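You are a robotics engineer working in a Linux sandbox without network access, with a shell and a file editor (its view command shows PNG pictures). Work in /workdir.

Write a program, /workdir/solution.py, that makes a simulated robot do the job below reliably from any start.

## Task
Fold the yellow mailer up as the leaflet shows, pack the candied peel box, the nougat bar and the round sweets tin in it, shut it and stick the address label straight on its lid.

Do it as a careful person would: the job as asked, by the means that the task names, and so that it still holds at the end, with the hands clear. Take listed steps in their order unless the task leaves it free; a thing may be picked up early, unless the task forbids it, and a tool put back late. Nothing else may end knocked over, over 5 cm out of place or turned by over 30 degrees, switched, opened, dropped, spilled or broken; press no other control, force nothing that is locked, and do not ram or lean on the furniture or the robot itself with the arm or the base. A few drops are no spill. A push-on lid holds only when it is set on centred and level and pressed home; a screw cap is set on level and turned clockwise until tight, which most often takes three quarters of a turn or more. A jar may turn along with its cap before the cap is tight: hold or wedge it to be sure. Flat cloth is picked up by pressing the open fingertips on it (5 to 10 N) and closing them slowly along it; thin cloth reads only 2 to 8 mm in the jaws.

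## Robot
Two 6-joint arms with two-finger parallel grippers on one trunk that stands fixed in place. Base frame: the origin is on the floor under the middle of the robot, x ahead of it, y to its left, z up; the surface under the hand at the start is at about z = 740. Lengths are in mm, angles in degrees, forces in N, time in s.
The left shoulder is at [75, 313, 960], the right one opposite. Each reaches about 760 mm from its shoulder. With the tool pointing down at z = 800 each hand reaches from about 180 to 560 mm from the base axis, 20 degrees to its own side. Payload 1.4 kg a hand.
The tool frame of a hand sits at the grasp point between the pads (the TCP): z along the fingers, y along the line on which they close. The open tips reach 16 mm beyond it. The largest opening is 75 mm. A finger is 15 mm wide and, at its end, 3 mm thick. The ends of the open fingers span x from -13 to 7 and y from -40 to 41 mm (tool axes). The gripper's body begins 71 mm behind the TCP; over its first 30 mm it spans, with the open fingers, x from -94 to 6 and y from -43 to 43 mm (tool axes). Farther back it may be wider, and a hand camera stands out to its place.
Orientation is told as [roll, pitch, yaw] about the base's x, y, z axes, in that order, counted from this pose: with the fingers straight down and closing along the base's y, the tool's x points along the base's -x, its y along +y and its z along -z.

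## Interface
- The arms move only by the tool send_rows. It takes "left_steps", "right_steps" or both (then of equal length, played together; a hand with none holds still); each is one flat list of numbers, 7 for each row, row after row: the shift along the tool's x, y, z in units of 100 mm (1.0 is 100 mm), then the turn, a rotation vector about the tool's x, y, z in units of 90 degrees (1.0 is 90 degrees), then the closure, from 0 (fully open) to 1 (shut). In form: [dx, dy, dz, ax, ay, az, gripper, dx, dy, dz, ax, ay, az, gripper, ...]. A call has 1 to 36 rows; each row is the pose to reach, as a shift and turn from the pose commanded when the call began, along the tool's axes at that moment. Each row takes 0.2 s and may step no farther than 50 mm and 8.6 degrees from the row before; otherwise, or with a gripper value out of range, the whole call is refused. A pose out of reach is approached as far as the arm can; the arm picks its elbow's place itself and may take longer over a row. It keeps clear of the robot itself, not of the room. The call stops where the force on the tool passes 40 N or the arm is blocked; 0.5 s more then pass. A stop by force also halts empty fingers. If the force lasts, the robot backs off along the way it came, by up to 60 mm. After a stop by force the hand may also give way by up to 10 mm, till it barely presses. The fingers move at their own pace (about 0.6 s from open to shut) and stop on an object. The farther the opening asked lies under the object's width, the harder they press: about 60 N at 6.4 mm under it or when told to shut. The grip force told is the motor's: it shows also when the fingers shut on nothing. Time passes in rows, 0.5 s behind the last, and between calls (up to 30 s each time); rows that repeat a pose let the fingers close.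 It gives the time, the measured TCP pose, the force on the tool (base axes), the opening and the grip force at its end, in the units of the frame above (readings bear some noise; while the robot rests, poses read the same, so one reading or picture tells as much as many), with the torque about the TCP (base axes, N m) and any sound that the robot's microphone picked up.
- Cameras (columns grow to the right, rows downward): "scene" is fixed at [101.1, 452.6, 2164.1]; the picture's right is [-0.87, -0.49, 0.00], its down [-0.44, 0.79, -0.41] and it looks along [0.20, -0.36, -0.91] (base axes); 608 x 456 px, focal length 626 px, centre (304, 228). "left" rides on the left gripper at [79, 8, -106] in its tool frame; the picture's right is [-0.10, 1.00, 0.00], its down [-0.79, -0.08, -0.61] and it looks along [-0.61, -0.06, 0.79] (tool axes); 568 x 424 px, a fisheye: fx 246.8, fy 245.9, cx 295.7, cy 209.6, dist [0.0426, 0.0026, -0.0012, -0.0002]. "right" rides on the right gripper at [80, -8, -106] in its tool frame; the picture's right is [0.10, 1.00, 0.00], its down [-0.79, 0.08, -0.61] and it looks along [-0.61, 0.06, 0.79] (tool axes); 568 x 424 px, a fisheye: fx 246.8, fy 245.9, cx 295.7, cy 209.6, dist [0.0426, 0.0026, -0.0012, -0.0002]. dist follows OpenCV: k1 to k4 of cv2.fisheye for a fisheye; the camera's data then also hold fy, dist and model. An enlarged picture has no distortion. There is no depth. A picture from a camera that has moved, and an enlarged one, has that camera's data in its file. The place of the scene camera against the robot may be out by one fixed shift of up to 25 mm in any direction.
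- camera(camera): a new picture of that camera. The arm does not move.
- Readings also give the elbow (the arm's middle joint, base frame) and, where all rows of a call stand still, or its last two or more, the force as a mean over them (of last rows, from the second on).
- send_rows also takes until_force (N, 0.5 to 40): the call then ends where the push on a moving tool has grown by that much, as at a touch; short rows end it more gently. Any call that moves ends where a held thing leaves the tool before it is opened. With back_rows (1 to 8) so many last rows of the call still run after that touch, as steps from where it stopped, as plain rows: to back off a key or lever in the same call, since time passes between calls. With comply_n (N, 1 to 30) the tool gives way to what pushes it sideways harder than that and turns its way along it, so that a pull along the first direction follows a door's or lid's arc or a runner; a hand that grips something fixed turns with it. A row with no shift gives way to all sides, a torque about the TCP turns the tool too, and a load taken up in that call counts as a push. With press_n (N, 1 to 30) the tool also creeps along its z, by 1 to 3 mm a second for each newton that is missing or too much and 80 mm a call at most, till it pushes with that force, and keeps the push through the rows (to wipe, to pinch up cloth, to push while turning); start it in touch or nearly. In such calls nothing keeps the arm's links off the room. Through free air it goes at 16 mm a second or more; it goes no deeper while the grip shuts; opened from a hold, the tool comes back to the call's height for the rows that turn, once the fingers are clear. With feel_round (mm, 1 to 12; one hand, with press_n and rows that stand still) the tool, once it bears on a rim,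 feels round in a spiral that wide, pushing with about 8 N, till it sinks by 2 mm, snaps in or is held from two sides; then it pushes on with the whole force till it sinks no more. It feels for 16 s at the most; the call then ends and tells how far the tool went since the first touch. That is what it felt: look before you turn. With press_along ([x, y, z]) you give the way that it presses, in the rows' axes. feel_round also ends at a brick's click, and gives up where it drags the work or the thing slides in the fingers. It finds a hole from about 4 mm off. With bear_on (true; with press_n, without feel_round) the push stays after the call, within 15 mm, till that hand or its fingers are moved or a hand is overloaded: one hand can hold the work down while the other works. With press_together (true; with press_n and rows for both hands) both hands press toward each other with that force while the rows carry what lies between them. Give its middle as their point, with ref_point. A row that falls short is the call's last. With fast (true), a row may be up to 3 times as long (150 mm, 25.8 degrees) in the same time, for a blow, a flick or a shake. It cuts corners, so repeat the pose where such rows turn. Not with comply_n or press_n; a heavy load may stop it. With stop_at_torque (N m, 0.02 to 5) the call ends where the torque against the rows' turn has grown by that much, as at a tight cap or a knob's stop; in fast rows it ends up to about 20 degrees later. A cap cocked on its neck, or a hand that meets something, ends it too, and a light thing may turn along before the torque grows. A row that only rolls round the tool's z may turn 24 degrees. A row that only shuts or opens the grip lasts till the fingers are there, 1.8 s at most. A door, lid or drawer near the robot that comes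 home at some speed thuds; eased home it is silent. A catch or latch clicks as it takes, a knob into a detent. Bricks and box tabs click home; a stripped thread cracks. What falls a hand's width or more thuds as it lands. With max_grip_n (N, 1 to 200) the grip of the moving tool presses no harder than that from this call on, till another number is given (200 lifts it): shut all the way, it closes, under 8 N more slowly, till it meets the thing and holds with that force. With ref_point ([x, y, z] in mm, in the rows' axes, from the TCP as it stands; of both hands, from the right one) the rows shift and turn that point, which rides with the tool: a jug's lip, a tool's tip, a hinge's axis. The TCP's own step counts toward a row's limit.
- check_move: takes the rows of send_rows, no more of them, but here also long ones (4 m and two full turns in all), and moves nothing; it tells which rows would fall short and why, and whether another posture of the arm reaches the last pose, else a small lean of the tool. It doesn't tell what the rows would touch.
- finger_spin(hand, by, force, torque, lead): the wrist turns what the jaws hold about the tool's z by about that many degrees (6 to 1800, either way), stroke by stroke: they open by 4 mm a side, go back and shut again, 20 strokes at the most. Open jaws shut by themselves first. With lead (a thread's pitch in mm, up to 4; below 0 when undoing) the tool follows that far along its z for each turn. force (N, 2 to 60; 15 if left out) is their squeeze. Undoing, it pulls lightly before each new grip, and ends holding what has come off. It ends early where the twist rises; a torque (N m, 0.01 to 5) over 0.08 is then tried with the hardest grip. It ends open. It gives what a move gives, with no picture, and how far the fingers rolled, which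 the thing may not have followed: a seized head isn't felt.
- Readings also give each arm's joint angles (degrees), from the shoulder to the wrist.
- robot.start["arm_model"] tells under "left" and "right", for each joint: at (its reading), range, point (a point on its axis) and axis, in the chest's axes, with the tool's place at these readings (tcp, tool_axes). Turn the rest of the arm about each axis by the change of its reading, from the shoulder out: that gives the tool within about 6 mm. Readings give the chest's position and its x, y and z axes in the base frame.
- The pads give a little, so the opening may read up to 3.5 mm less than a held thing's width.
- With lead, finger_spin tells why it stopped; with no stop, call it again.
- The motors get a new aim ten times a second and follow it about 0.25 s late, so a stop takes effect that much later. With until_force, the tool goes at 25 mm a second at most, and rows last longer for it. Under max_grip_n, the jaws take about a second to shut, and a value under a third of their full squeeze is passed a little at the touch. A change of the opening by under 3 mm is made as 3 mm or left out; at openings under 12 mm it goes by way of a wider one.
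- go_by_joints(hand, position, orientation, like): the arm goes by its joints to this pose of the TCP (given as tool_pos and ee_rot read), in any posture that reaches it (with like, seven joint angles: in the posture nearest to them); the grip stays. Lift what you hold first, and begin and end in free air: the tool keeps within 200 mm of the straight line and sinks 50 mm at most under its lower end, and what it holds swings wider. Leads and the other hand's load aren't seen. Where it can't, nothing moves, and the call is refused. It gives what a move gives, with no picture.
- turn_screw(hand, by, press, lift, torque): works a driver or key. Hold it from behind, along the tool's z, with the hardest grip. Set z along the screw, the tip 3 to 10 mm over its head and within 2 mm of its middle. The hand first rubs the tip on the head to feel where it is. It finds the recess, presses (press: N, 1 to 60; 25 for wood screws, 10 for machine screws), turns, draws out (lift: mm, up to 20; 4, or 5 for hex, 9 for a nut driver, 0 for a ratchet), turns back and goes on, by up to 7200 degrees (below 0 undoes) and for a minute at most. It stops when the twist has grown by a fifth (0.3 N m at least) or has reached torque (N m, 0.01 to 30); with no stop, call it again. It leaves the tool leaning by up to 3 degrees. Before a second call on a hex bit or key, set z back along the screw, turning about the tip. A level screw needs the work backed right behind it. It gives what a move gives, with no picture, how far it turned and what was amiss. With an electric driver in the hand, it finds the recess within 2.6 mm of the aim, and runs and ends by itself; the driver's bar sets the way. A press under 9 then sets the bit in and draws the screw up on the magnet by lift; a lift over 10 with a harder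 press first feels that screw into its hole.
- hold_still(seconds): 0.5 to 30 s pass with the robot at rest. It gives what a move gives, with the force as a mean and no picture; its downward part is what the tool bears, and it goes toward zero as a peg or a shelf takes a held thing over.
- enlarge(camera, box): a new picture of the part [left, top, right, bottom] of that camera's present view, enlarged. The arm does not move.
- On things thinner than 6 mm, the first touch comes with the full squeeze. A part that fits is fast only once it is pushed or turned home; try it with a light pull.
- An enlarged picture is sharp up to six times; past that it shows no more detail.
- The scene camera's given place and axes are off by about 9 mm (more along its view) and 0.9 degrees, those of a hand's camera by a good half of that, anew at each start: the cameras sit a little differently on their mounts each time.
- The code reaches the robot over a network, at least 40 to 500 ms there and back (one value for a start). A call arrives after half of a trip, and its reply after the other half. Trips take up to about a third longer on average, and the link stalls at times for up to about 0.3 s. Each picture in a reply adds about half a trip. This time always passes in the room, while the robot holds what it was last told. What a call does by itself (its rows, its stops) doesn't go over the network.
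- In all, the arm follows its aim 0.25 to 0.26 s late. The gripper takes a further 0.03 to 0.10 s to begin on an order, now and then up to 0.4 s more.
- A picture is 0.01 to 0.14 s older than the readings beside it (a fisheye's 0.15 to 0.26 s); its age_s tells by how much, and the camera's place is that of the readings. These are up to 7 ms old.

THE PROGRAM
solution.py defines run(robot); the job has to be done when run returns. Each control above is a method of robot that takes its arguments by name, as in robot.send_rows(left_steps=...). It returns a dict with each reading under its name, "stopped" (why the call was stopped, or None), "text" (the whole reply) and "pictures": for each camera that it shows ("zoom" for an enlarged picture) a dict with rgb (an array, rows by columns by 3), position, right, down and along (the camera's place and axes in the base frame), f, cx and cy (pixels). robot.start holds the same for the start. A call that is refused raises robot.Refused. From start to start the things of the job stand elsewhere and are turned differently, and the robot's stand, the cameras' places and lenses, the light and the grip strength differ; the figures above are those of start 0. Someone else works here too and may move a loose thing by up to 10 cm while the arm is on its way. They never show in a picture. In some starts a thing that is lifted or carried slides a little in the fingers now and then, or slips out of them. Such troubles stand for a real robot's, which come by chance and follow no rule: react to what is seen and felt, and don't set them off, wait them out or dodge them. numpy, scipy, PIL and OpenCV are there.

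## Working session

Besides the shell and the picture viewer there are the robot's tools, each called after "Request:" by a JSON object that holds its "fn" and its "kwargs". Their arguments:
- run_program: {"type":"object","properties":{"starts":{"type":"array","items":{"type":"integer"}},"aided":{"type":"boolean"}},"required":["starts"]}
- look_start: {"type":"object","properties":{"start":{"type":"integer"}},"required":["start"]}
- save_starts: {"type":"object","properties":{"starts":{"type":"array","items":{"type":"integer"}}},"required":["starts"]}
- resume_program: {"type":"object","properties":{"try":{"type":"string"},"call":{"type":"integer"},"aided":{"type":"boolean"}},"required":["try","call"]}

Start 0 reads:
time_s: 0.0
left_tool_pos: [294.3, 556.7, 956.6]
left_ee_rot: [0.9, -0.2, 0.7]
left_force: [0.7, 0.6, 0.6]
left_wrist_torque: [0.0, 0.01, 0.05]
left_grip_width: 74.9
left_grasp_force: 0.1
left_joint angles: [-42.5, 23.1, 0.0, 82.0, 74.2, 90.6, -41.8]
left_elbow: [150.9, 383.0, 1203.2]
right_tool_pos: [266.7, -63.3, 955.2]
right_ee_rot: [-0.2, -0.7, 0.6]
right_force: [0.5, 0.1, -1.0]
right_wrist_torque: [0.01, -0.01, 0.04]
right_grip_width: 74.9
right_grasp_force: 0.2
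right_joint angles: [43.8, 15.9, 0.0, 92.0, 71.8, 90.7, 43.2]
right_elbow: [127.1, -236.1, 1214.0]
chest position: [0.2, 0.0, 960.0]
chest axes: [[1.0, 0.0, 0.0], [0.0, 1.0, 0.0], [0.0, 0.0, 1.0]]
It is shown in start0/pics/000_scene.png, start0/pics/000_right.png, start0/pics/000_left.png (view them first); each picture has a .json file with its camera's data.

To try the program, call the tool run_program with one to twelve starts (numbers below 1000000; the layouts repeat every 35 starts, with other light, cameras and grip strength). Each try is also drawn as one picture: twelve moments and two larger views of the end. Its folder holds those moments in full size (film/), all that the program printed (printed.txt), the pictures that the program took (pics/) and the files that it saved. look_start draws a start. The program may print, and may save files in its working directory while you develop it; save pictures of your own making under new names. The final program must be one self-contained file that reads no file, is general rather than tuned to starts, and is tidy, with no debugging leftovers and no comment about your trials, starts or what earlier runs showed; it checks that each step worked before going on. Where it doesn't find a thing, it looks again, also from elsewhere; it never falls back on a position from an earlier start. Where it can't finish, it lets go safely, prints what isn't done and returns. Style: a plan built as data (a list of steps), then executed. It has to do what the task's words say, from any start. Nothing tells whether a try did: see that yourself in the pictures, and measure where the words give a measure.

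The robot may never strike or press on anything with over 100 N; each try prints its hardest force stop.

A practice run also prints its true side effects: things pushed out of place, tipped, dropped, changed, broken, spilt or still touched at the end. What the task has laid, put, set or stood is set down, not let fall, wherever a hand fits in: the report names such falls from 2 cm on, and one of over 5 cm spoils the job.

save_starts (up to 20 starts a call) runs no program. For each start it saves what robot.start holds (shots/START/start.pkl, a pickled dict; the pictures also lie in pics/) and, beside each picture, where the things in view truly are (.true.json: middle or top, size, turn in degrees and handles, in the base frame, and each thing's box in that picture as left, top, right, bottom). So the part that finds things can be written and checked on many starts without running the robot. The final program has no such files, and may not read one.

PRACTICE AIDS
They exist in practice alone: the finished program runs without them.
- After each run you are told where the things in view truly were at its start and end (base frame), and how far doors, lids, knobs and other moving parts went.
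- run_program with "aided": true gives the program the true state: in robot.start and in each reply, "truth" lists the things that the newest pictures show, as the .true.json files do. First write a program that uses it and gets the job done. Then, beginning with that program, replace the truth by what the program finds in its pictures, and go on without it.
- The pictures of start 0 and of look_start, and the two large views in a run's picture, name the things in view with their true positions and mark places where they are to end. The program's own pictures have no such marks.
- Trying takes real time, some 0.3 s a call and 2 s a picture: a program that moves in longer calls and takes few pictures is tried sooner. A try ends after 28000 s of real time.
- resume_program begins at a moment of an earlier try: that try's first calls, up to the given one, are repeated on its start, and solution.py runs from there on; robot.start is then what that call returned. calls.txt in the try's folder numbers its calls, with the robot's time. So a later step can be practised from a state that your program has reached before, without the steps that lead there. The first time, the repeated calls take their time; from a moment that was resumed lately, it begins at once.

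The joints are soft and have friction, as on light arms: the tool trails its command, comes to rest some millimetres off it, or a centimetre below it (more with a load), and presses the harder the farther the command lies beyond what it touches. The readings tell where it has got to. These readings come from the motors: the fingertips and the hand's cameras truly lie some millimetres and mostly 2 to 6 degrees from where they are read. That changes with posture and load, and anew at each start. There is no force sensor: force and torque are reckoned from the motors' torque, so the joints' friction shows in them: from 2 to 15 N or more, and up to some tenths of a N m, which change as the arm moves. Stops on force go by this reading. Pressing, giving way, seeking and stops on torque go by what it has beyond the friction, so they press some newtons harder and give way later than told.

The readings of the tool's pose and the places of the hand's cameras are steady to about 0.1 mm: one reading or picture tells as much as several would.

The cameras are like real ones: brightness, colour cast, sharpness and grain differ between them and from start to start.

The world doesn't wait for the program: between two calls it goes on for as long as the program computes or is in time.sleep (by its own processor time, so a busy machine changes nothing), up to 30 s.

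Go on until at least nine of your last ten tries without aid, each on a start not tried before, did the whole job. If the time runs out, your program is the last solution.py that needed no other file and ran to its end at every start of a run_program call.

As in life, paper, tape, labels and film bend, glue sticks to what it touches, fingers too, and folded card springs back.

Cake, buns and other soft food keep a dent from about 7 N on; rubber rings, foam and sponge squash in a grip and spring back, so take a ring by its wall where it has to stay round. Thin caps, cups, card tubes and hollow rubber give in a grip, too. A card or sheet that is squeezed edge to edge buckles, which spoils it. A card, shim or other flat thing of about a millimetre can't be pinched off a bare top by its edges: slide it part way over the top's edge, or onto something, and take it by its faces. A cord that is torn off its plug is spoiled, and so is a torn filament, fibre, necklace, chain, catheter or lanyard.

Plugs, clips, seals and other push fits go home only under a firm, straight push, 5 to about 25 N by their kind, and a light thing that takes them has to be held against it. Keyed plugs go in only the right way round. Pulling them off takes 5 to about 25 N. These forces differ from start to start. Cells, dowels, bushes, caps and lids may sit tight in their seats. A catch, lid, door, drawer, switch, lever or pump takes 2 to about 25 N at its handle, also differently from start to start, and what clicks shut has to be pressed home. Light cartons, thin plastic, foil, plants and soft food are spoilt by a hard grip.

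```bash
cd /workdir; ls -laR . | head -50; cat start0/pics/*.json; nproc; free -g; python3 -V
```

```text
.:
total 16
drwxr-xr-x  4 agent agent 4096 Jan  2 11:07 .
drwxr-xr-x 22 root  root  4096 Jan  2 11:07 ..
drwxr-xr-x  2 agent agent 4096 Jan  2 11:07 pics
drwxr-xr-x  3 agent agent 4096 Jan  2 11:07 start0

./pics:
total 8
drwxr-xr-x 2 agent agent 4096 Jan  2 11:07 .
drwxr-xr-x 4 agent agent 4096 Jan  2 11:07 ..

./start0:
total 12
drwxr-xr-x 3 agent agent 4096 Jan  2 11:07 .
drwxr-xr-x 4 agent agent 4096 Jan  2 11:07 ..
drwxr-xr-x 2 agent agent 4096 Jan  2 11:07 pics

./start0/pics:
total 1168
drwxr-xr-x 2 agent agent   4096 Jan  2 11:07 .
drwxr-xr-x 3 agent agent   4096 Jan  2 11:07 ..
-rw-r--r-- 1 agent agent    274 Jan  1  1970 000_left.json
-rw-r--r-- 1 agent agent 296963 Jan  1  1970 000_left.png
-rw-r--r-- 1 agent agent    272 Jan  1  1970 000_right.json
-rw-r--r-- 1 agent agent 348351 Jan  1  1970 000_right.png
-rw-r--r-- 1 agent agent    197 Jan  1  1970 000_scene.json
-rw-r--r-- 1 agent agent 521040 Jan  1  1970 000_scene.png
{"position": [215.3, 561.4, 1062.6], "right": [0.0851, 0.9962, 0.0169], "down": [0.7861, -0.0776, 0.6132], "along": [0.6122, -0.0388, -0.7897], "f": 246.8, "cx": 295.7, "cy": 209.6, "fy": 245.9, "dist": [0.0426, 0.0026, -0.0012, -0.0002], "model": "fisheye", "age_s": 0.197}{"position": [186.3, -71.3, 1059.9], "right": [-0.1072, 0.9942, -0.0047], "down": [0.7784, 0.0869, 0.6216], "along": [0.6185, 0.063, -0.7833], "f": 246.8, "cx": 295.7, "cy": 209.6, "fy": 245.9, "dist": [0.0426, 0.0026, -0.0012, -0.0002], "model": "fisheye", "age_s": 0.19}{"position": [101.1, 452.6, 2164.1], "right": [-0.8724, -0.4888, 0.0], "down": [-0.4448, 0.7939, -0.4145], "along": [0.2026, -0.3616, -0.9101], "f": 626.4, "cx": 304.0, "cy": 228.0, "age_s": 0.125}2
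               total        used        free      shared  buff/cache   available
Mem:               3           0           3           0           0           3
Swap:              0           0           0
Python 3.13.15
```

View /workdir/start0/pics/000_scene.png

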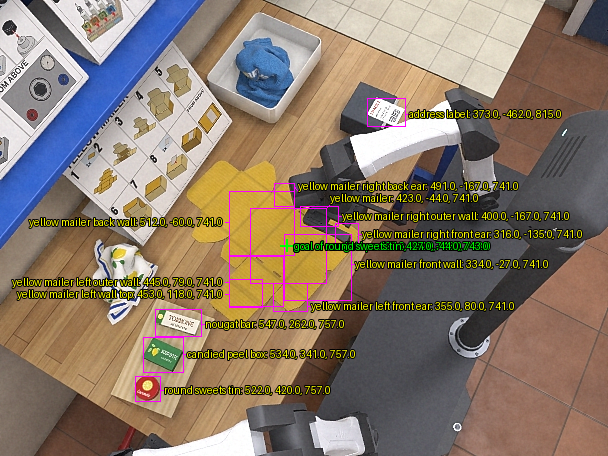

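View /workdir/start0/pics/000_right.png

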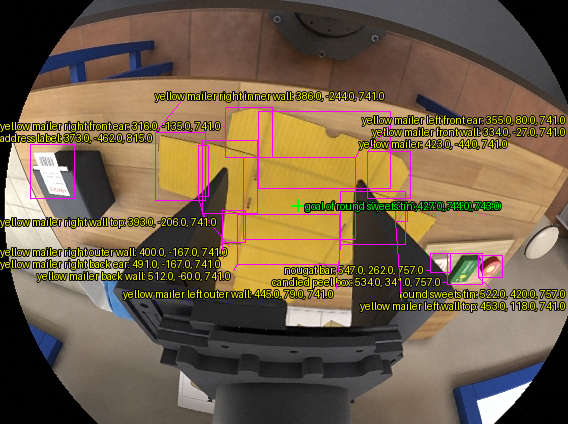

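View /workdir/start0/pics/000_left.png

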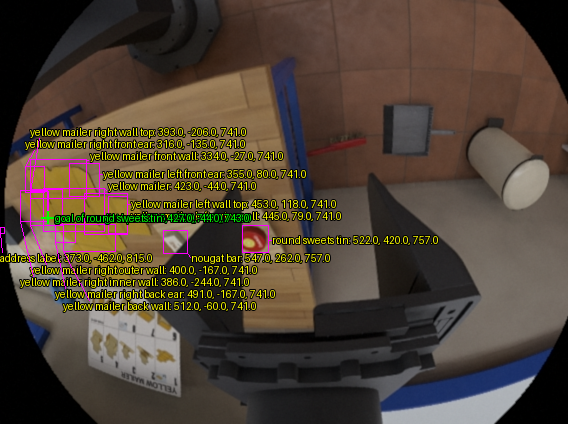

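Request:
{"fn": "save_starts", "kwargs": {"starts": [0,1,2,3,4,5,6,7,8,9,10,11,12,13,14,15,16,17,18,19]}}

```text
shots/0: start.pkl, pics/000_scene.true.json, pics/000_right.true.json, pics/000_left.true.json
shots/1: start.pkl, pics/000_scene.true.json, pics/000_right.true.json, pics/000_left.true.json
shots/2: start.pkl, pics/000_scene.true.json, pics/000_right.true.json, pics/000_left.true.json
shots/3: start.pkl, pics/000_scene.true.json, pics/000_right.true.json, pics/000_left.true.json
shots/4: start.pkl, pics/000_scene.true.json, pics/000_right.true.json, pics/000_left.true.json
shots/5: start.pkl, pics/000_scene.true.json, pics/000_right.true.json, pics/000_left.true.json
shots/6: start.pkl, pics/000_scene.true.json, pics/000_right.true.json, pics/000_left.true.json
shots/7: start.pkl, pics/000_scene.true.json, pics/000_right.true.json, pics/000_left.true.json
shots/8: start.pkl, pics/000_scene.true.json, pics/000_right.true.json, pics/000_left.true.json
shots/9: start.pkl, pics/000_scene.true.json, pics/000_right.true.json, pics/000_left.true.json
shots/10: start.pkl, pics/000_scene.true.json, pics/000_right.true.json, pics/000_left.true.json
shots/11: start.pkl, pics/000_scene.true.json, pics/000_right.true.json, pics/000_left.true.json
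shots/12: start.pkl, pics/000_scene.true.json, pics/000_right.true.json, pics/000_left.true.json
shots/13: start.pkl, pics/000_scene.true.json, pics/000_right.true.json, pics/000_left.true.json
shots/14: start.pkl, pics/000_scene.true.json, pics/000_right.true.json, pics/000_left.true.json
shots/15: start.pkl, pics/000_scene.true.json, pics/000_right.true.json, pics/000_left.true.json
shots/16: start.pkl, pics/000_scene.true.json, pics/000_right.true.json, pics/000_left.true.json
shots/17: start.pkl, pics/000_scene.true.json, pics/000_right.true.json, pics/000_left.true.json
shots/18: start.pkl, pics/000_scene.true.json, pics/000_right.true.json, pics/000_left.true.json
shots/19: start.pkl, pics/000_scene.true.json, pics/000_right.true.json, pics/000_left.true.json
```

```bash
cd /workdir; cat > solution.py <<'EOF'
import pickle, numpy as np
from PIL import Image
def run(robot):
    s = robot.start
    print({k:(v if k not in('pictures',) else list(v)) for k,v in s.items()})
    print([m for m in dir(robot)])
    for i,b in enumerate([[60,50,240,250],[70,120,170,220],[120,60,220,160],[100,150,200,250],[150,100,250,200],[170,150,370,330],[330,70,430,150],[110,290,230,420]]):
        r = robot.enlarge(camera='scene', box=b)
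        print(r['text'])
        z = r['pictures']['zoom']
        print({k:(v if k!='rgb' else v.shape) for k,v in z.items()})
EOF
```

```text
(no output)
```

Request:
{"fn": "run_program", "kwargs": {"starts": [0], "aided": true}}

```text
start 0: the program ran to its end; ended at 1 s after 8 calls; force stops 0; side effects: none; picture: runs/002_start0/film.png
truly, at the start (base frame, mm): yellow mailer middle [423.0, -44.0, 741.0], turned -100.0 degrees; candied peel box middle [534.0, 341.0, 757.0], turned -175.0 degrees; yellow mailer inside top [427.0, -44.0, 743.0], turned -100.0 degrees; nougat bar middle [547.0, 262.0, 757.0], turned -168.0 degrees; round sweets tin middle [522.0, 420.0, 757.0], turned -171.0 degrees; address label middle [373.0, -462.0, 815.0], turned -88.0 degrees; yellow mailer front wall middle [334.0, -27.0, 741.0], turned to 0.0 degrees (shut 90.0, open 0.0); yellow mailer right front ear middle [316.0, -135.0, 741.0], turned to -0.0 degrees (shut 90.0, open 0.0); yellow mailer right outer wall middle [400.0, -167.0, 741.0], turned to -0.0 degrees (shut 90.0, open 0.0); yellow mailer left front ear middle [355.0, 80.0, 741.0], turned to -0.0 degrees (shut 90.0, open 0.0); yellow mailer right wall top middle [393.0, -206.0, 741.0], turned to 0.0 degrees (shut 90.0, open 0.0); yellow mailer right inner wall middle [386.0, -244.0, 741.0], turned to 0.0 degrees (shut 90.0, open 0.0); yellow mailer left outer wall middle [445.0, 79.0, 741.0], turned to -0.0 degrees (shut 90.0, open 0.0); yellow mailer right back ear middle [491.0, -167.0, 741.0], turned to 0.0 degrees (shut 90.0, open 0.0); yellow mailer back wall middle [512.0, -60.0, 741.0], turned to -0.0 degrees (shut 90.0, open 0.0); yellow mailer left wall top middle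 [453.0, 118.0, 741.0], turned to 0.0 degrees (shut 90.0, open 0.0)
truly, at the end (base frame, mm): yellow mailer middle [423.0, -44.0, 741.0], turned -100.0 degrees; candied peel box middle [534.0, 341.0, 757.0], turned -175.0 degrees; yellow mailer inside top [427.0, -44.0, 743.0], turned -100.0 degrees; nougat bar middle [547.0, 262.0, 757.0], turned -168.0 degrees; round sweets tin middle [522.0, 420.0, 757.0], turned -171.0 degrees; address label middle [373.0, -462.0, 815.0], turned -88.0 degrees; yellow mailer front wall middle [334.0, -27.0, 741.0], turned to 0.0 degrees (shut 90.0, open 0.0); yellow mailer right front ear middle [316.0, -135.0, 741.0], turned to -0.0 degrees (shut 90.0, open 0.0); yellow mailer right outer wall middle [400.0, -167.0, 741.0], turned to -0.0 degrees (shut 90.0, open 0.0); yellow mailer left front ear middle [355.0, 80.0, 741.0], turned to -0.0 degrees (shut 90.0, open 0.0); yellow mailer right wall top middle [393.0, -206.0, 741.0], turned to 0.0 degrees (shut 90.0, open 0.0); yellow mailer right inner wall middle [386.0, -244.0, 741.0], turned to 0.0 degrees (shut 90.0, open 0.0); yellow mailer left outer wall middle [445.0, 79.0, 741.0], turned to -0.0 degrees (shut 90.0, open 0.0); yellow mailer right back ear middle [491.0, -167.0, 741.0], turned to 0.0 degrees (shut 90.0, open 0.0); yellow mailer back wall middle [512.0, -60.0, 741.0], turned to -0.0 degrees (shut 90.0, open 0.0); yellow mailer left wall top middle [453.0, 118.0, 741.0], turned to 0.0 degrees (shut 90.0, open 0.0)
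truly, parts that move: yellow mailer front wall turns from 90 (shut) to 0 (open) degrees: 0 at the start, 0 to 0 on the way, 0 at the end; yellow mailer right front ear turns from 90 (shut) to 0 (open) degrees: -0 at the start, -0 to -0 on the way, -0 at the end; yellow mailer right outer wall turns from 90 (shut) to 0 (open) degrees: -0 at the start, -0 to -0 on the way, -0 at the end; yellow mailer left front ear turns from 90 (shut) to 0 (open) degrees: -0 at the start, -0 to -0 on the way, -0 at the end; yellow mailer right wall top turns from 90 (shut) to 0 (open) degrees: 0 at the start, 0 to 0 on the way, 0 at the end; yellow mailer right inner wall turns from 90 (shut) to 0 (open) degrees: 0 at the start, 0 to 0 on the way, 0 at the end; yellow mailer left outer wall turns from 90 (shut) to 0 (open) degrees: -0 at the start, -0 to -0 on the way, -0 at the end; yellow mailer right back ear turns from 90 (shut) to 0 (open) degrees: 0 at the start, 0 to 0 on the way, 0 at the end
, '__str__', '__subclasshook__', '__weakref__', '_answer', '_n', 'start']
2.28 times; it has an f, cx and cy of its own
{'position': array([ 101.1,  452.6, 2164.1]), 'right': array([-0.8724, -0.4888,  0.    ]), 'down': array([-0.4448,  0.7939, -0.4145]), 'along': array([ 0.2026, -0.3616, -0.9101]), 'f': 1428.2, 'cx': 655.1, 'cy': 405.8, 'age_s': 0.118, 'rgb': (456, 608, 3)}
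4.56 times; it has an f, cx and cy of its own
{'position': array([ 101.1,  452.6, 2164.1]), 'right': array([-0.8724, -0.4888,  0.    ]), 'down': array([-0.4448,  0.7939, -0.4145]), 'along': array([ 0.2026, -0.3616, -0.9101]), 'f': 2856.5, 'cx': 1143.0, 'cy': 492.5, 'age_s': 0.118, 'rgb': (456, 608, 3)}
4.56 times; it has an f, cx and cy of its own
{'position': array([ 101.1,  452.6, 2164.1]), 'right': array([-0.8724, -0.4888,  0.    ]), 'down': array([-0.4448,  0.7939, -0.4145]), 'along': array([ 0.2026, -0.3616, -0.9101]), 'f': 2856.5, 'cx': 915.0, 'cy': 766.1, 'age_s': 0.119, 'rgb': (456, 608, 3)}
4.56 times; it has an f, cx and cy of its own
{'position': array([ 101.1,  452.6, 2164.1]), 'right': array([-0.8724, -0.4888,  0.    ]), 'down': array([-0.4448,  0.7939, -0.4145]), 'along': array([ 0.2026, -0.3616, -0.9101]), 'f': 2856.5, 'cx': 1006.2, 'cy': 355.7, 'age_s': 0.119, 'rgb': (456, 608, 3)}
4.56 times; it has an f, cx and cy of its own
{'position': array([ 101.1,  452.6, 2164.1]), 'right': array([-0.8724, -0.4888,  0.    ]), 'down': array([-0.4448,  0.7939, -0.4145]), 'along': array([ 0.2026, -0.3616, -0.9101]), 'f': 2856.5, 'cx': 778.2, 'cy': 583.7, 'age_s': 0.109, 'rgb': (456, 608, 3)}
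2.53 times; it has an f, cx and cy of its own
{'position': array([ 101.1,  452.6, 2164.1]), 'right': array([-0.8724, -0.4888,  0.    ]), 'down': array([-0.4448,  0.7939, -0.4145]), 'along': array([ 0.2026, -0.3616, -0.9101]), 'f': 1586.9, 'cx': 390.1, 'cy': 197.6, 'age_s': 0.099, 'rgb': (456, 608, 3)}
5.70 times; it has an f, cx and cy of its own
{'position': array([ 101.1,  452.6, 2164.1]), 'right': array([-0.8724, -0.4888,  0.    ]), 'down': array([-0.4448,  0.7939, -0.4145]), 'along': array([ 0.2026, -0.3616, -0.9101]), 'f': 3570.6, 'cx': -129.2, 'cy': 900.6, 'age_s': 0.12, 'rgb': (456, 608, 3)}
3.51 times; it has an f, cx and cy of its own
{'position': array([ 101.1,  452.6, 2164.1]), 'right': array([-0.8724, -0.4888,  0.    ]), 'down': array([-0.4448,  0.7939, -0.4145]), 'along': array([ 0.2026, -0.3616, -0.9101]), 'f': 2197.3, 'cx': 774.0, 'cy': -217.5, 'age_s': 0.11, 'rgb': (456, 608, 3)}
```

```bash
cd /workdir; ls -R runs | head -60; cat runs/002_start0/printed.txt | head -c 9000; cat shots/0/pics/000_scene.true.json
```

```text
runs:
002_start0

runs/002_start0:
calls.txt
film
film.png
pics
printed.txt
solution.py

runs/002_start0/film:
00_0s.png
01_0s.png
02_0s.png
03_0s.png
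04_0s.png
05_0s.png
06_1s.png
07_1s.png
08_1s.png
09_1s.png
10_1s.png
11_1s.png

runs/002_start0/pics:
000_left.json
000_left.png
000_right.json
000_right.png
000_scene.json
000_scene.png
001_zoom.json
001_zoom.png
002_zoom.json
002_zoom.png
003_zoom.json
003_zoom.png
004_zoom.json
004_zoom.png
005_zoom.json
005_zoom.png
006_zoom.json
006_zoom.png
007_zoom.json
007_zoom.png
008_zoom.json
008_zoom.png
{'stopped': None, 'text': 'time_s: 0.0\nleft_tool_pos: [294.3, 556.7, 956.6]\nleft_ee_rot: [0.9, -0.2, 0.7]\nleft_force: [0.7, 0.6, 0.6]\nleft_wrist_torque: [0.0, 0.01, 0.05]\nleft_grip_width: 74.9\nleft_grasp_force: 0.1\nleft_joint angles: [-42.5, 23.1, 0.0, 82.0, 74.2, 90.6, -41.8]\nleft_elbow: [150.9, 383.0, 1203.2]\nright_tool_pos: [266.7, -63.3, 955.2]\nright_ee_rot: [-0.2, -0.7, 0.6]\nright_force: [0.5, 0.1, -1.0]\nright_wrist_torque: [0.01, -0.01, 0.04]\nright_grip_width: 74.9\nright_grasp_force: 0.2\nright_joint angles: [43.8, 15.9, 0.0, 92.0, 71.8, 90.7, 43.2]\nright_elbow: [127.1, -236.1, 1214.0]\nchest position: [0.2, 0.0, 960.0]\nchest axes: [[1.0, 0.0, 0.0], [0.0, 1.0, 0.0], [0.0, 0.0, 1.0]]', 'time_s': 0.0, 'left_tool_pos': [294.3, 556.7, 956.6], 'left_ee_rot': [0.9, -0.2, 0.7], 'left_force': [0.7, 0.6, 0.6], 'left_wrist_torque': [0.0, 0.01, 0.05], 'left_grip_width': 74.9, 'left_grasp_force': 0.1, 'left_joint angles': [-42.5, 23.1, 0.0, 82.0, 74.2, 90.6, -41.8], 'left_elbow': [150.9, 383.0, 1203.2], 'right_tool_pos': [266.7, -63.3, 955.2], 'right_ee_rot': [-0.2, -0.7, 0.6], 'right_force': [0.5, 0.1, -1.0], 'right_wrist_torque': [0.01, -0.01, 0.04], 'right_grip_width': 74.9, 'right_grasp_force': 0.2, 'right_joint angles': [43.8, 15.9, 0.0, 92.0, 71.8, 90.7, 43.2], 'right_elbow': [127.1, -236.1, 1214.0], 'chest position': [0.2, 0.0, 960.0], 'chest axes': [[1.0, 0.0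, 0.0], [0.0, 1.0, 0.0], [0.0, 0.0, 1.0]], 'truth': [{'name': 'yellow mailer', 'centre': [423.0, -44.0, 741.0], 'size': [176.0, 108.0, 3.0], 'yaw': -100.0, 'tilt': 0, 'foot_top_z': [740.0, 743.0]}, {'name': 'candied peel box', 'centre': [534.0, 341.0, 757.0], 'size': [76.0, 50.0, 17.0], 'yaw': -175.0, 'tilt': 0, 'foot_top_z': [749.0, 766.0]}, {'name': 'yellow mailer inside', 'top': [427.0, -44.0, 743.0], 'size': [132.0, 81.0], 'yaw': -100.0}, {'name': 'nougat bar', 'centre': [547.0, 262.0, 757.0], 'size': [100.0, 34.0, 17.0], 'yaw': -168.0, 'tilt': 0, 'foot_top_z': [749.0, 766.0]}, {'name': 'round sweets tin', 'centre': [522.0, 420.0, 757.0], 'size': [53.0, 53.0, 17.0], 'yaw': -171.0, 'tilt': 0, 'foot_top_z': [749.0, 766.0]}, {'name': 'address label', 'centre': [373.0, -462.0, 815.0], 'size': [60.0, 80.0, 0.0], 'yaw': -88.0, 'tilt': 0, 'foot_top_z': [814.0, 816.0]}, {'name': 'yellow mailer front wall', 'centre': [334.0, -27.0, 741.0], 'moves': 'turns', 'axis': [0.18, 0.98, 0.0], 'pivot': [370.0, -34.0, 741.0], 'now': 0.0, 'shut_open': [90.0, 0.0]}, {'name': 'yellow mailer right front ear', 'centre': [316.0, -135.0, 741.0], 'handles': [[316.0, -153.0, 741.0]], 'moves': 'turns', 'axis': [-0.98, 0.18, 0.0], 'pivot': [318.0, -111.0, 741.0], 'now': -0.0, 'shut_open': [90.0, 0.0]}, {'name': 'yellow mailer right outer wall', 'centre': [400.0, -167.0, 741.0], 'moves': 'turns', 'axis': [-0.98, 0.18, 0.0], 'pivot': [407.0, -130.0, 741.0], 'now': -0.0, 'shut_open': [90.0, 0.0]}, {'name': 'yellow mailer left front ear', 'centre': [355.0, 80.0, 741.0], 'handles': [[362.0, 97.0, 741.0]], 'moves': 'turns', 'axis': [0.98, -0.18, 0.0], 'pivot': [348.0, 56.0, 741.0], 'now': -0.0, 'shut_open': [90.0, 0.0]}, {'name': 'yellow mailer right wall top', 'centre': [393.0, -206.0, 741.0], 'moves':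 'turns', 'axis': [-0.98, 0.18, 0.0], 'pivot': [394.0, -202.0, 741.0], 'now': 0.0, 'shut_open': [90.0, 0.0]}, {'name': 'yellow mailer right inner wall', 'centre': [386.0, -244.0, 741.0], 'handles': [[381.0, -272.0, 741.0]], 'moves': 'turns', 'axis': [-0.98, 0.18, 0.0], 'pivot': [392.0, -209.0, 741.0], 'now': 0.0, 'shut_open': [90.0, 0.0]}, {'name': 'yellow mailer left outer wall', 'centre': [445.0, 79.0, 741.0], 'moves': 'turns', 'axis': [0.98, -0.18, 0.0], 'pivot': [439.0, 43.0, 741.0], 'now': -0.0, 'shut_open': [90.0, 0.0]}, {'name': 'yellow mailer right back ear', 'centre': [491.0, -167.0, 741.0], 'handles': [[484.0, -184.0, 741.0]], 'moves': 'turns', 'axis': [-0.98, 0.18, 0.0], 'pivot': [497.0, -144.0, 741.0], 'now': 0.0, 'shut_open': [90.0, 0.0]}, {'name': 'yellow mailer back wall', 'centre': [512.0, -60.0, 741.0], 'moves': 'turns', 'axis': [-0.18, -0.98, 0.0], 'pivot': [476.0, -53.0, 741.0], 'now': -0.0, 'shut_open': [90.0, 0.0]}, {'name': 'yellow mailer left wall top', 'centre': [453.0, 118.0, 741.0], 'moves': 'turns', 'axis': [0.98, -0.18, 0.0], 'pivot': [452.0, 115.0, 741.0], 'now': 0.0, 'shut_open': [90.0, 0.0]}], 'pictures': ['scene', 'right', 'left'], 'arm_model': {'left': {'at': [-42.52, 23.1, 0.0, 81.95, 74.21, 90.57, -41.81], 'range': [[-148.0, 173.0], [-88.0, 118.0], [0.0, 0.0], [2.0, 175.0], [-88.0, 88.0], [2.0, 178.0], [-118.0, 118.0]], 'point': [[60.0, 300.0, -40.9], [74.8, 313.5, 0.0], [74.8, 313.5, 0.0], [151.1, 383.5, 242.8], [337.0, 553.9, 237.1], [366.8, 581.3, 163.7], [337.8, 555.1, 127.9]], 'axis': [[0.0, 0.0, -1.0], [-0.6758, 0.7371, 0.0], [0.0, 0.0, 0.0], [-0.6758, 0.7371, 0.0], [-0.6758, 0.7371, 0.0], [0.737, 0.6757, 0.0128], [-0.0027, -0.016, 0.9999]], 'slides': [False, False, False, False, False, False, False], 'tcp': [294.1, 556.7, -3.3],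 'tool_axes': [[-0.9999, -0.0124, -0.0029], [-0.0124, 0.9998, 0.0159], [0.0027, 0.016, -0.9999]]}, 'right': {'at': [43.77, 15.86, 0.0, 92.0, 71.79, 90.67, 43.19], 'range': [[-148.0, 173.0], [-88.0, 118.0], [0.0, 0.0], [2.0, 175.0], [-88.0, 88.0], [2.0, 178.0], [-118.0, 118.0]], 'point': [[60.0, -300.0, -40.9], [74.4, -286.1, 0.0], [74.4, -286.1, 0.0], [126.5, -236.3, 254.0], [308.2, -62.2, 235.9], [337.1, -34.6, 162.2], [309.0, -62.1, 126.6]], 'axis': [[0.0, 0.0, 1.0], [-0.6917, 0.7222, 0.0], [0.0, 0.0, 0.0], [-0.6917, 0.7222, 0.0], [-0.6917, 0.7222, 0.0], [-0.7222, -0.6917, -0.0062], [0.0126, -0.0041, -0.9999]], 'slides': [False, False, False, False, False, False, False], 'tcp': [266.7, -63.0, -4.9], 'tool_axes': [[-0.9999, -0.01, -0.0126], [-0.0099, 0.9999, -0.0043], [0.0126, -0.0041, -0.9999]]}}}
['Refused', '__class__', '__copy__', '__deepcopy__', '__delattr__', '__dict__', '__dir__', '__doc__', '__eq__', '__firstlineno__', '__format__', '__ge__', '__getattr__', '__getattribute__', '__getstate__', '__gt__', '__hash__', '__init__', '__init_subclass__', '__le__', '__lt__', '__module__', '__ne__', '__new__', '__reduce__', '__reduce_ex__', '__repr__', '__setattr__', '__sizeof__', '__static_attributes__', '__str__', '__subclasshook__', '__weakref__', '_answer', '_n', 'start']
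2.28 times; it has an f, cx and cy of its own
{'position': array([ 101.1,  452.6, 2164.1]), 'right': array([-0.8724, -0.4888,  0.    ]), 'down': array([-0.4448,  0.7939, -0.4145]), 'along': array([ 0.2026, -0.3616, -0.9101]), 'f': 1428.2, 'cx': 655.1, 'cy': 405.8, 'age_s': 0.118, 'rgb': (456, 608, 3)}
4.56 times; it has an f, cx and cy of its own
{'position': array([ 101.1,  452.6, 2164.1]), 'right': array([-0.8724, -0.4888,  0.    ]), 'down': array([-0.4448,  0.7939, -0.4145]), 'along': array([ 0.2026, -0.3616, -0.9101]), 'f': 2856.5, 'cx': 1143.0, 'cy': 492.5, 'age_s': 0.118, 'rgb': (456, 608, 3)}
4.56 times; it has an f, cx and cy of its own
{'position': array([ 101.1,  452.6, 2164.1]), 'right': array([-0.8724, -0.4888,  0.    ]), 'down': array([-0.4448,  0.7939, -0.4145]), 'along': array([ 0.2026, -0.3616, -0.9101]), 'f': 2856.5, 'cx': 915.0, 'cy': 766.1, 'age_s': 0.119, 'rgb': (456, 608, 3)}
4.56 times; it has an f, cx and cy of its own
{'position': array([ 101.1,  452.6, 2164.1]), 'right': array([-0.8724, -0.4888,  0.    ]), 'down': array([-0.4448,  0.7939, -0.4145]), 'along': array([ 0.2026, -0.3616, -0.9101]), 'f': 2856.5, 'cx': 1006.2, 'cy': 355.7, 'age_s': 0.119, 'rgb': (456, 608, 3)}
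4.56 times; it has an f, cx and cy of its own
{'position': array([ 101.1,  452.6, 2164.1]), 'right': array([-0.8724, -0.4888,  0.    ]), 'down': array([-0.4448,  0.7939, -0.4145]), 'along': array([ 0.2026, -0.3616, -0.9101]), 'f': 2856.5, 'cx': 778.2, 'cy': 583.7, 'age_s': 0.109, 'rgb': (456, 608, 3)}
2.53 times; it has an f, cx and cy of its own
{'position': array([ 101.1,  452.6, 2164.1]), 'right': array([-0.8724, -0.4888,  0.    ]), 'down': array([-0.4448,  0.7939, -0.4145]), 'along': array([ 0.2026, -0.3616, -0.9101]), 'f': 1586.9, 'cx': 390.1, 'cy': 197.6, 'age_s': 0.099, 'rgb': (456, 608, 3)}
5.70 times; it has an f, cx and cy of its own
{'position': array([ 101.1,  452.6, 2164.1]), 'right': array([-0.8724, -0.4888,  0.    ]), 'down': array([-0.4448,  0.7939, -0.4145]), 'along': array([ 0.2026, -0.3616, -0.9101]), 'f': 3570.6, 'cx': -129.2, 'cy': 900.6, 'age_s': 0.12, 'rgb': (456, 608, 3)}
3.51 times; it has an f, cx and cy of its own
{'position': array([ 101.1,  452.6, 2164.1]), 'right': array([-0.8724, -0.4888,  0.    ]), 'down': array([-0.4448,  0.7939, -0.4145]), 'along': array([ 0.2026, -0.3616, -0.9101]), 'f': 2197.3, 'cx': 774.0, 'cy': -217.5, 'age_s': 0.11, 'rgb': (456, 608, 3)}
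{"time_s": 0.0, "things": [{"name": "yellow mailer", "centre": [423.0, -44.0, 741.0], "size": [176.0, 108.0, 3.0], "yaw": -100.0, "tilt": 0, "foot_top_z": [740.0, 743.0], "box": [250, 208, 326, 283]}, {"name": "candied peel box", "centre": [534.0, 341.0, 757.0], "size": [76.0, 50.0, 17.0], "yaw": -175.0, "tilt": 0, "foot_top_z": [749.0, 766.0], "box": [143, 337, 183, 372]}, {"name": "yellow mailer inside", "top": [427.0, -44.0, 743.0], "size": [132.0, 81.0], "yaw": -100.0}, {"name": "nougat bar", "centre": [547.0, 262.0, 757.0], "size": [100.0, 34.0, 17.0], "yaw": -168.0, "tilt": 0, "foot_top_z": [749.0, 766.0], "box": [155, 309, 201, 336]}, {"name": "round sweets tin", "centre": [522.0, 420.0, 757.0], "size": [53.0, 53.0, 17.0], "yaw": -171.0, "tilt": 0, "foot_top_z": [749.0, 766.0], "box": [135, 376, 160, 401]}, {"name": "address label", "centre": [373.0, -462.0, 815.0], "size": [60.0, 80.0, 0.0], "yaw": -88.0, "tilt": 0, "foot_top_z": [814.0, 816.0], "box": [367, 98, 405, 126]}, {"name": "yellow mailer front wall", "centre": [334.0, -27.0, 741.0], "moves": "turns", "axis": [0.18, 0.98, 0.0], "pivot": [370.0, -34.0, 741.0], "now": 0.0, "shut_open": [90.0, 0.0], "box": [284, 234, 351, 300]}, {"name": "yellow mailer right front ear", "centre": [316.0, -135.0, 741.0], "handles": [[316.0, -153.0, 741.0]], "moves": "turns", "axis": [-0.98, 0.18, 0.0], "pivot": [318.0, -111.0, 741.0], "now": -0.0, "shut_open": [90.0, 0.0], "box": [335, 223, 358, 249]}, {"name": "yellow mailer right outer wall", "centre": [400.0, -167.0, 741.0], "moves": "turns", "axis": [-0.98, 0.18, 0.0], "pivot": [407.0, -130.0, 741.0], "now": -0.0, "shut_open": [90.0, 0.0], "box": [300, 206, 338, 226]}, {"name": "yellow mailer left front ear", "centre": [355.0, 80.0, 741.0], "handles": [[362.0, 97.0, 741.0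]], "moves": "turns", "axis": [0.98, -0.18, 0.0], "pivot": [348.0, 56.0, 741.0], "now": -0.0, "shut_open": [90.0, 0.0], "box": [273, 283, 307, 311]}, {"name": "yellow mailer right wall top", "centre": [393.0, -206.0, 741.0], "moves": "turns", "axis": [-0.98, 0.18, 0.0], "pivot": [394.0, -202.0, 741.0], "now": 0.0, "shut_open": [90.0, 0.0]}, {"name": "yellow mailer right inner wall", "centre": [386.0, -244.0, 741.0], "handles": [[381.0, -272.0, 741.0]], "moves": "turns", "axis": [-0.98, 0.18, 0.0], "pivot": [392.0, -209.0, 741.0], "now": 0.0, "shut_open": [90.0, 0.0]}, {"name": "yellow mailer left outer wall", "centre": [445.0, 79.0, 741.0], "moves": "turns", "axis": [0.98, -0.18, 0.0], "pivot": [439.0, 43.0, 741.0], "now": -0.0, "shut_open": [90.0, 0.0], "box": [229, 256, 283, 306]}, {"name": "yellow mailer right back ear", "centre": [491.0, -167.0, 741.0], "handles": [[484.0, -184.0, 741.0]], "moves": "turns", "axis": [-0.98, 0.18, 0.0], "pivot": [497.0, -144.0, 741.0], "now": 0.0, "shut_open": [90.0, 0.0], "box": [274, 183, 294, 206]}, {"name": "yellow mailer back wall", "centre": [512.0, -60.0, 741.0], "moves": "turns", "axis": [-0.18, -0.98, 0.0], "pivot": [476.0, -53.0, 741.0], "now": -0.0, "shut_open": [90.0, 0.0], "box": [229, 191, 294, 255]}, {"name": "yellow mailer left wall top", "centre": [453.0, 118.0, 741.0], "moves": "turns", "axis": [0.98, -0.18, 0.0], "pivot": [452.0, 115.0, 741.0], "now": 0.0, "shut_open": [90.0, 0.0], "box": [229, 279, 262, 307]}]}
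```

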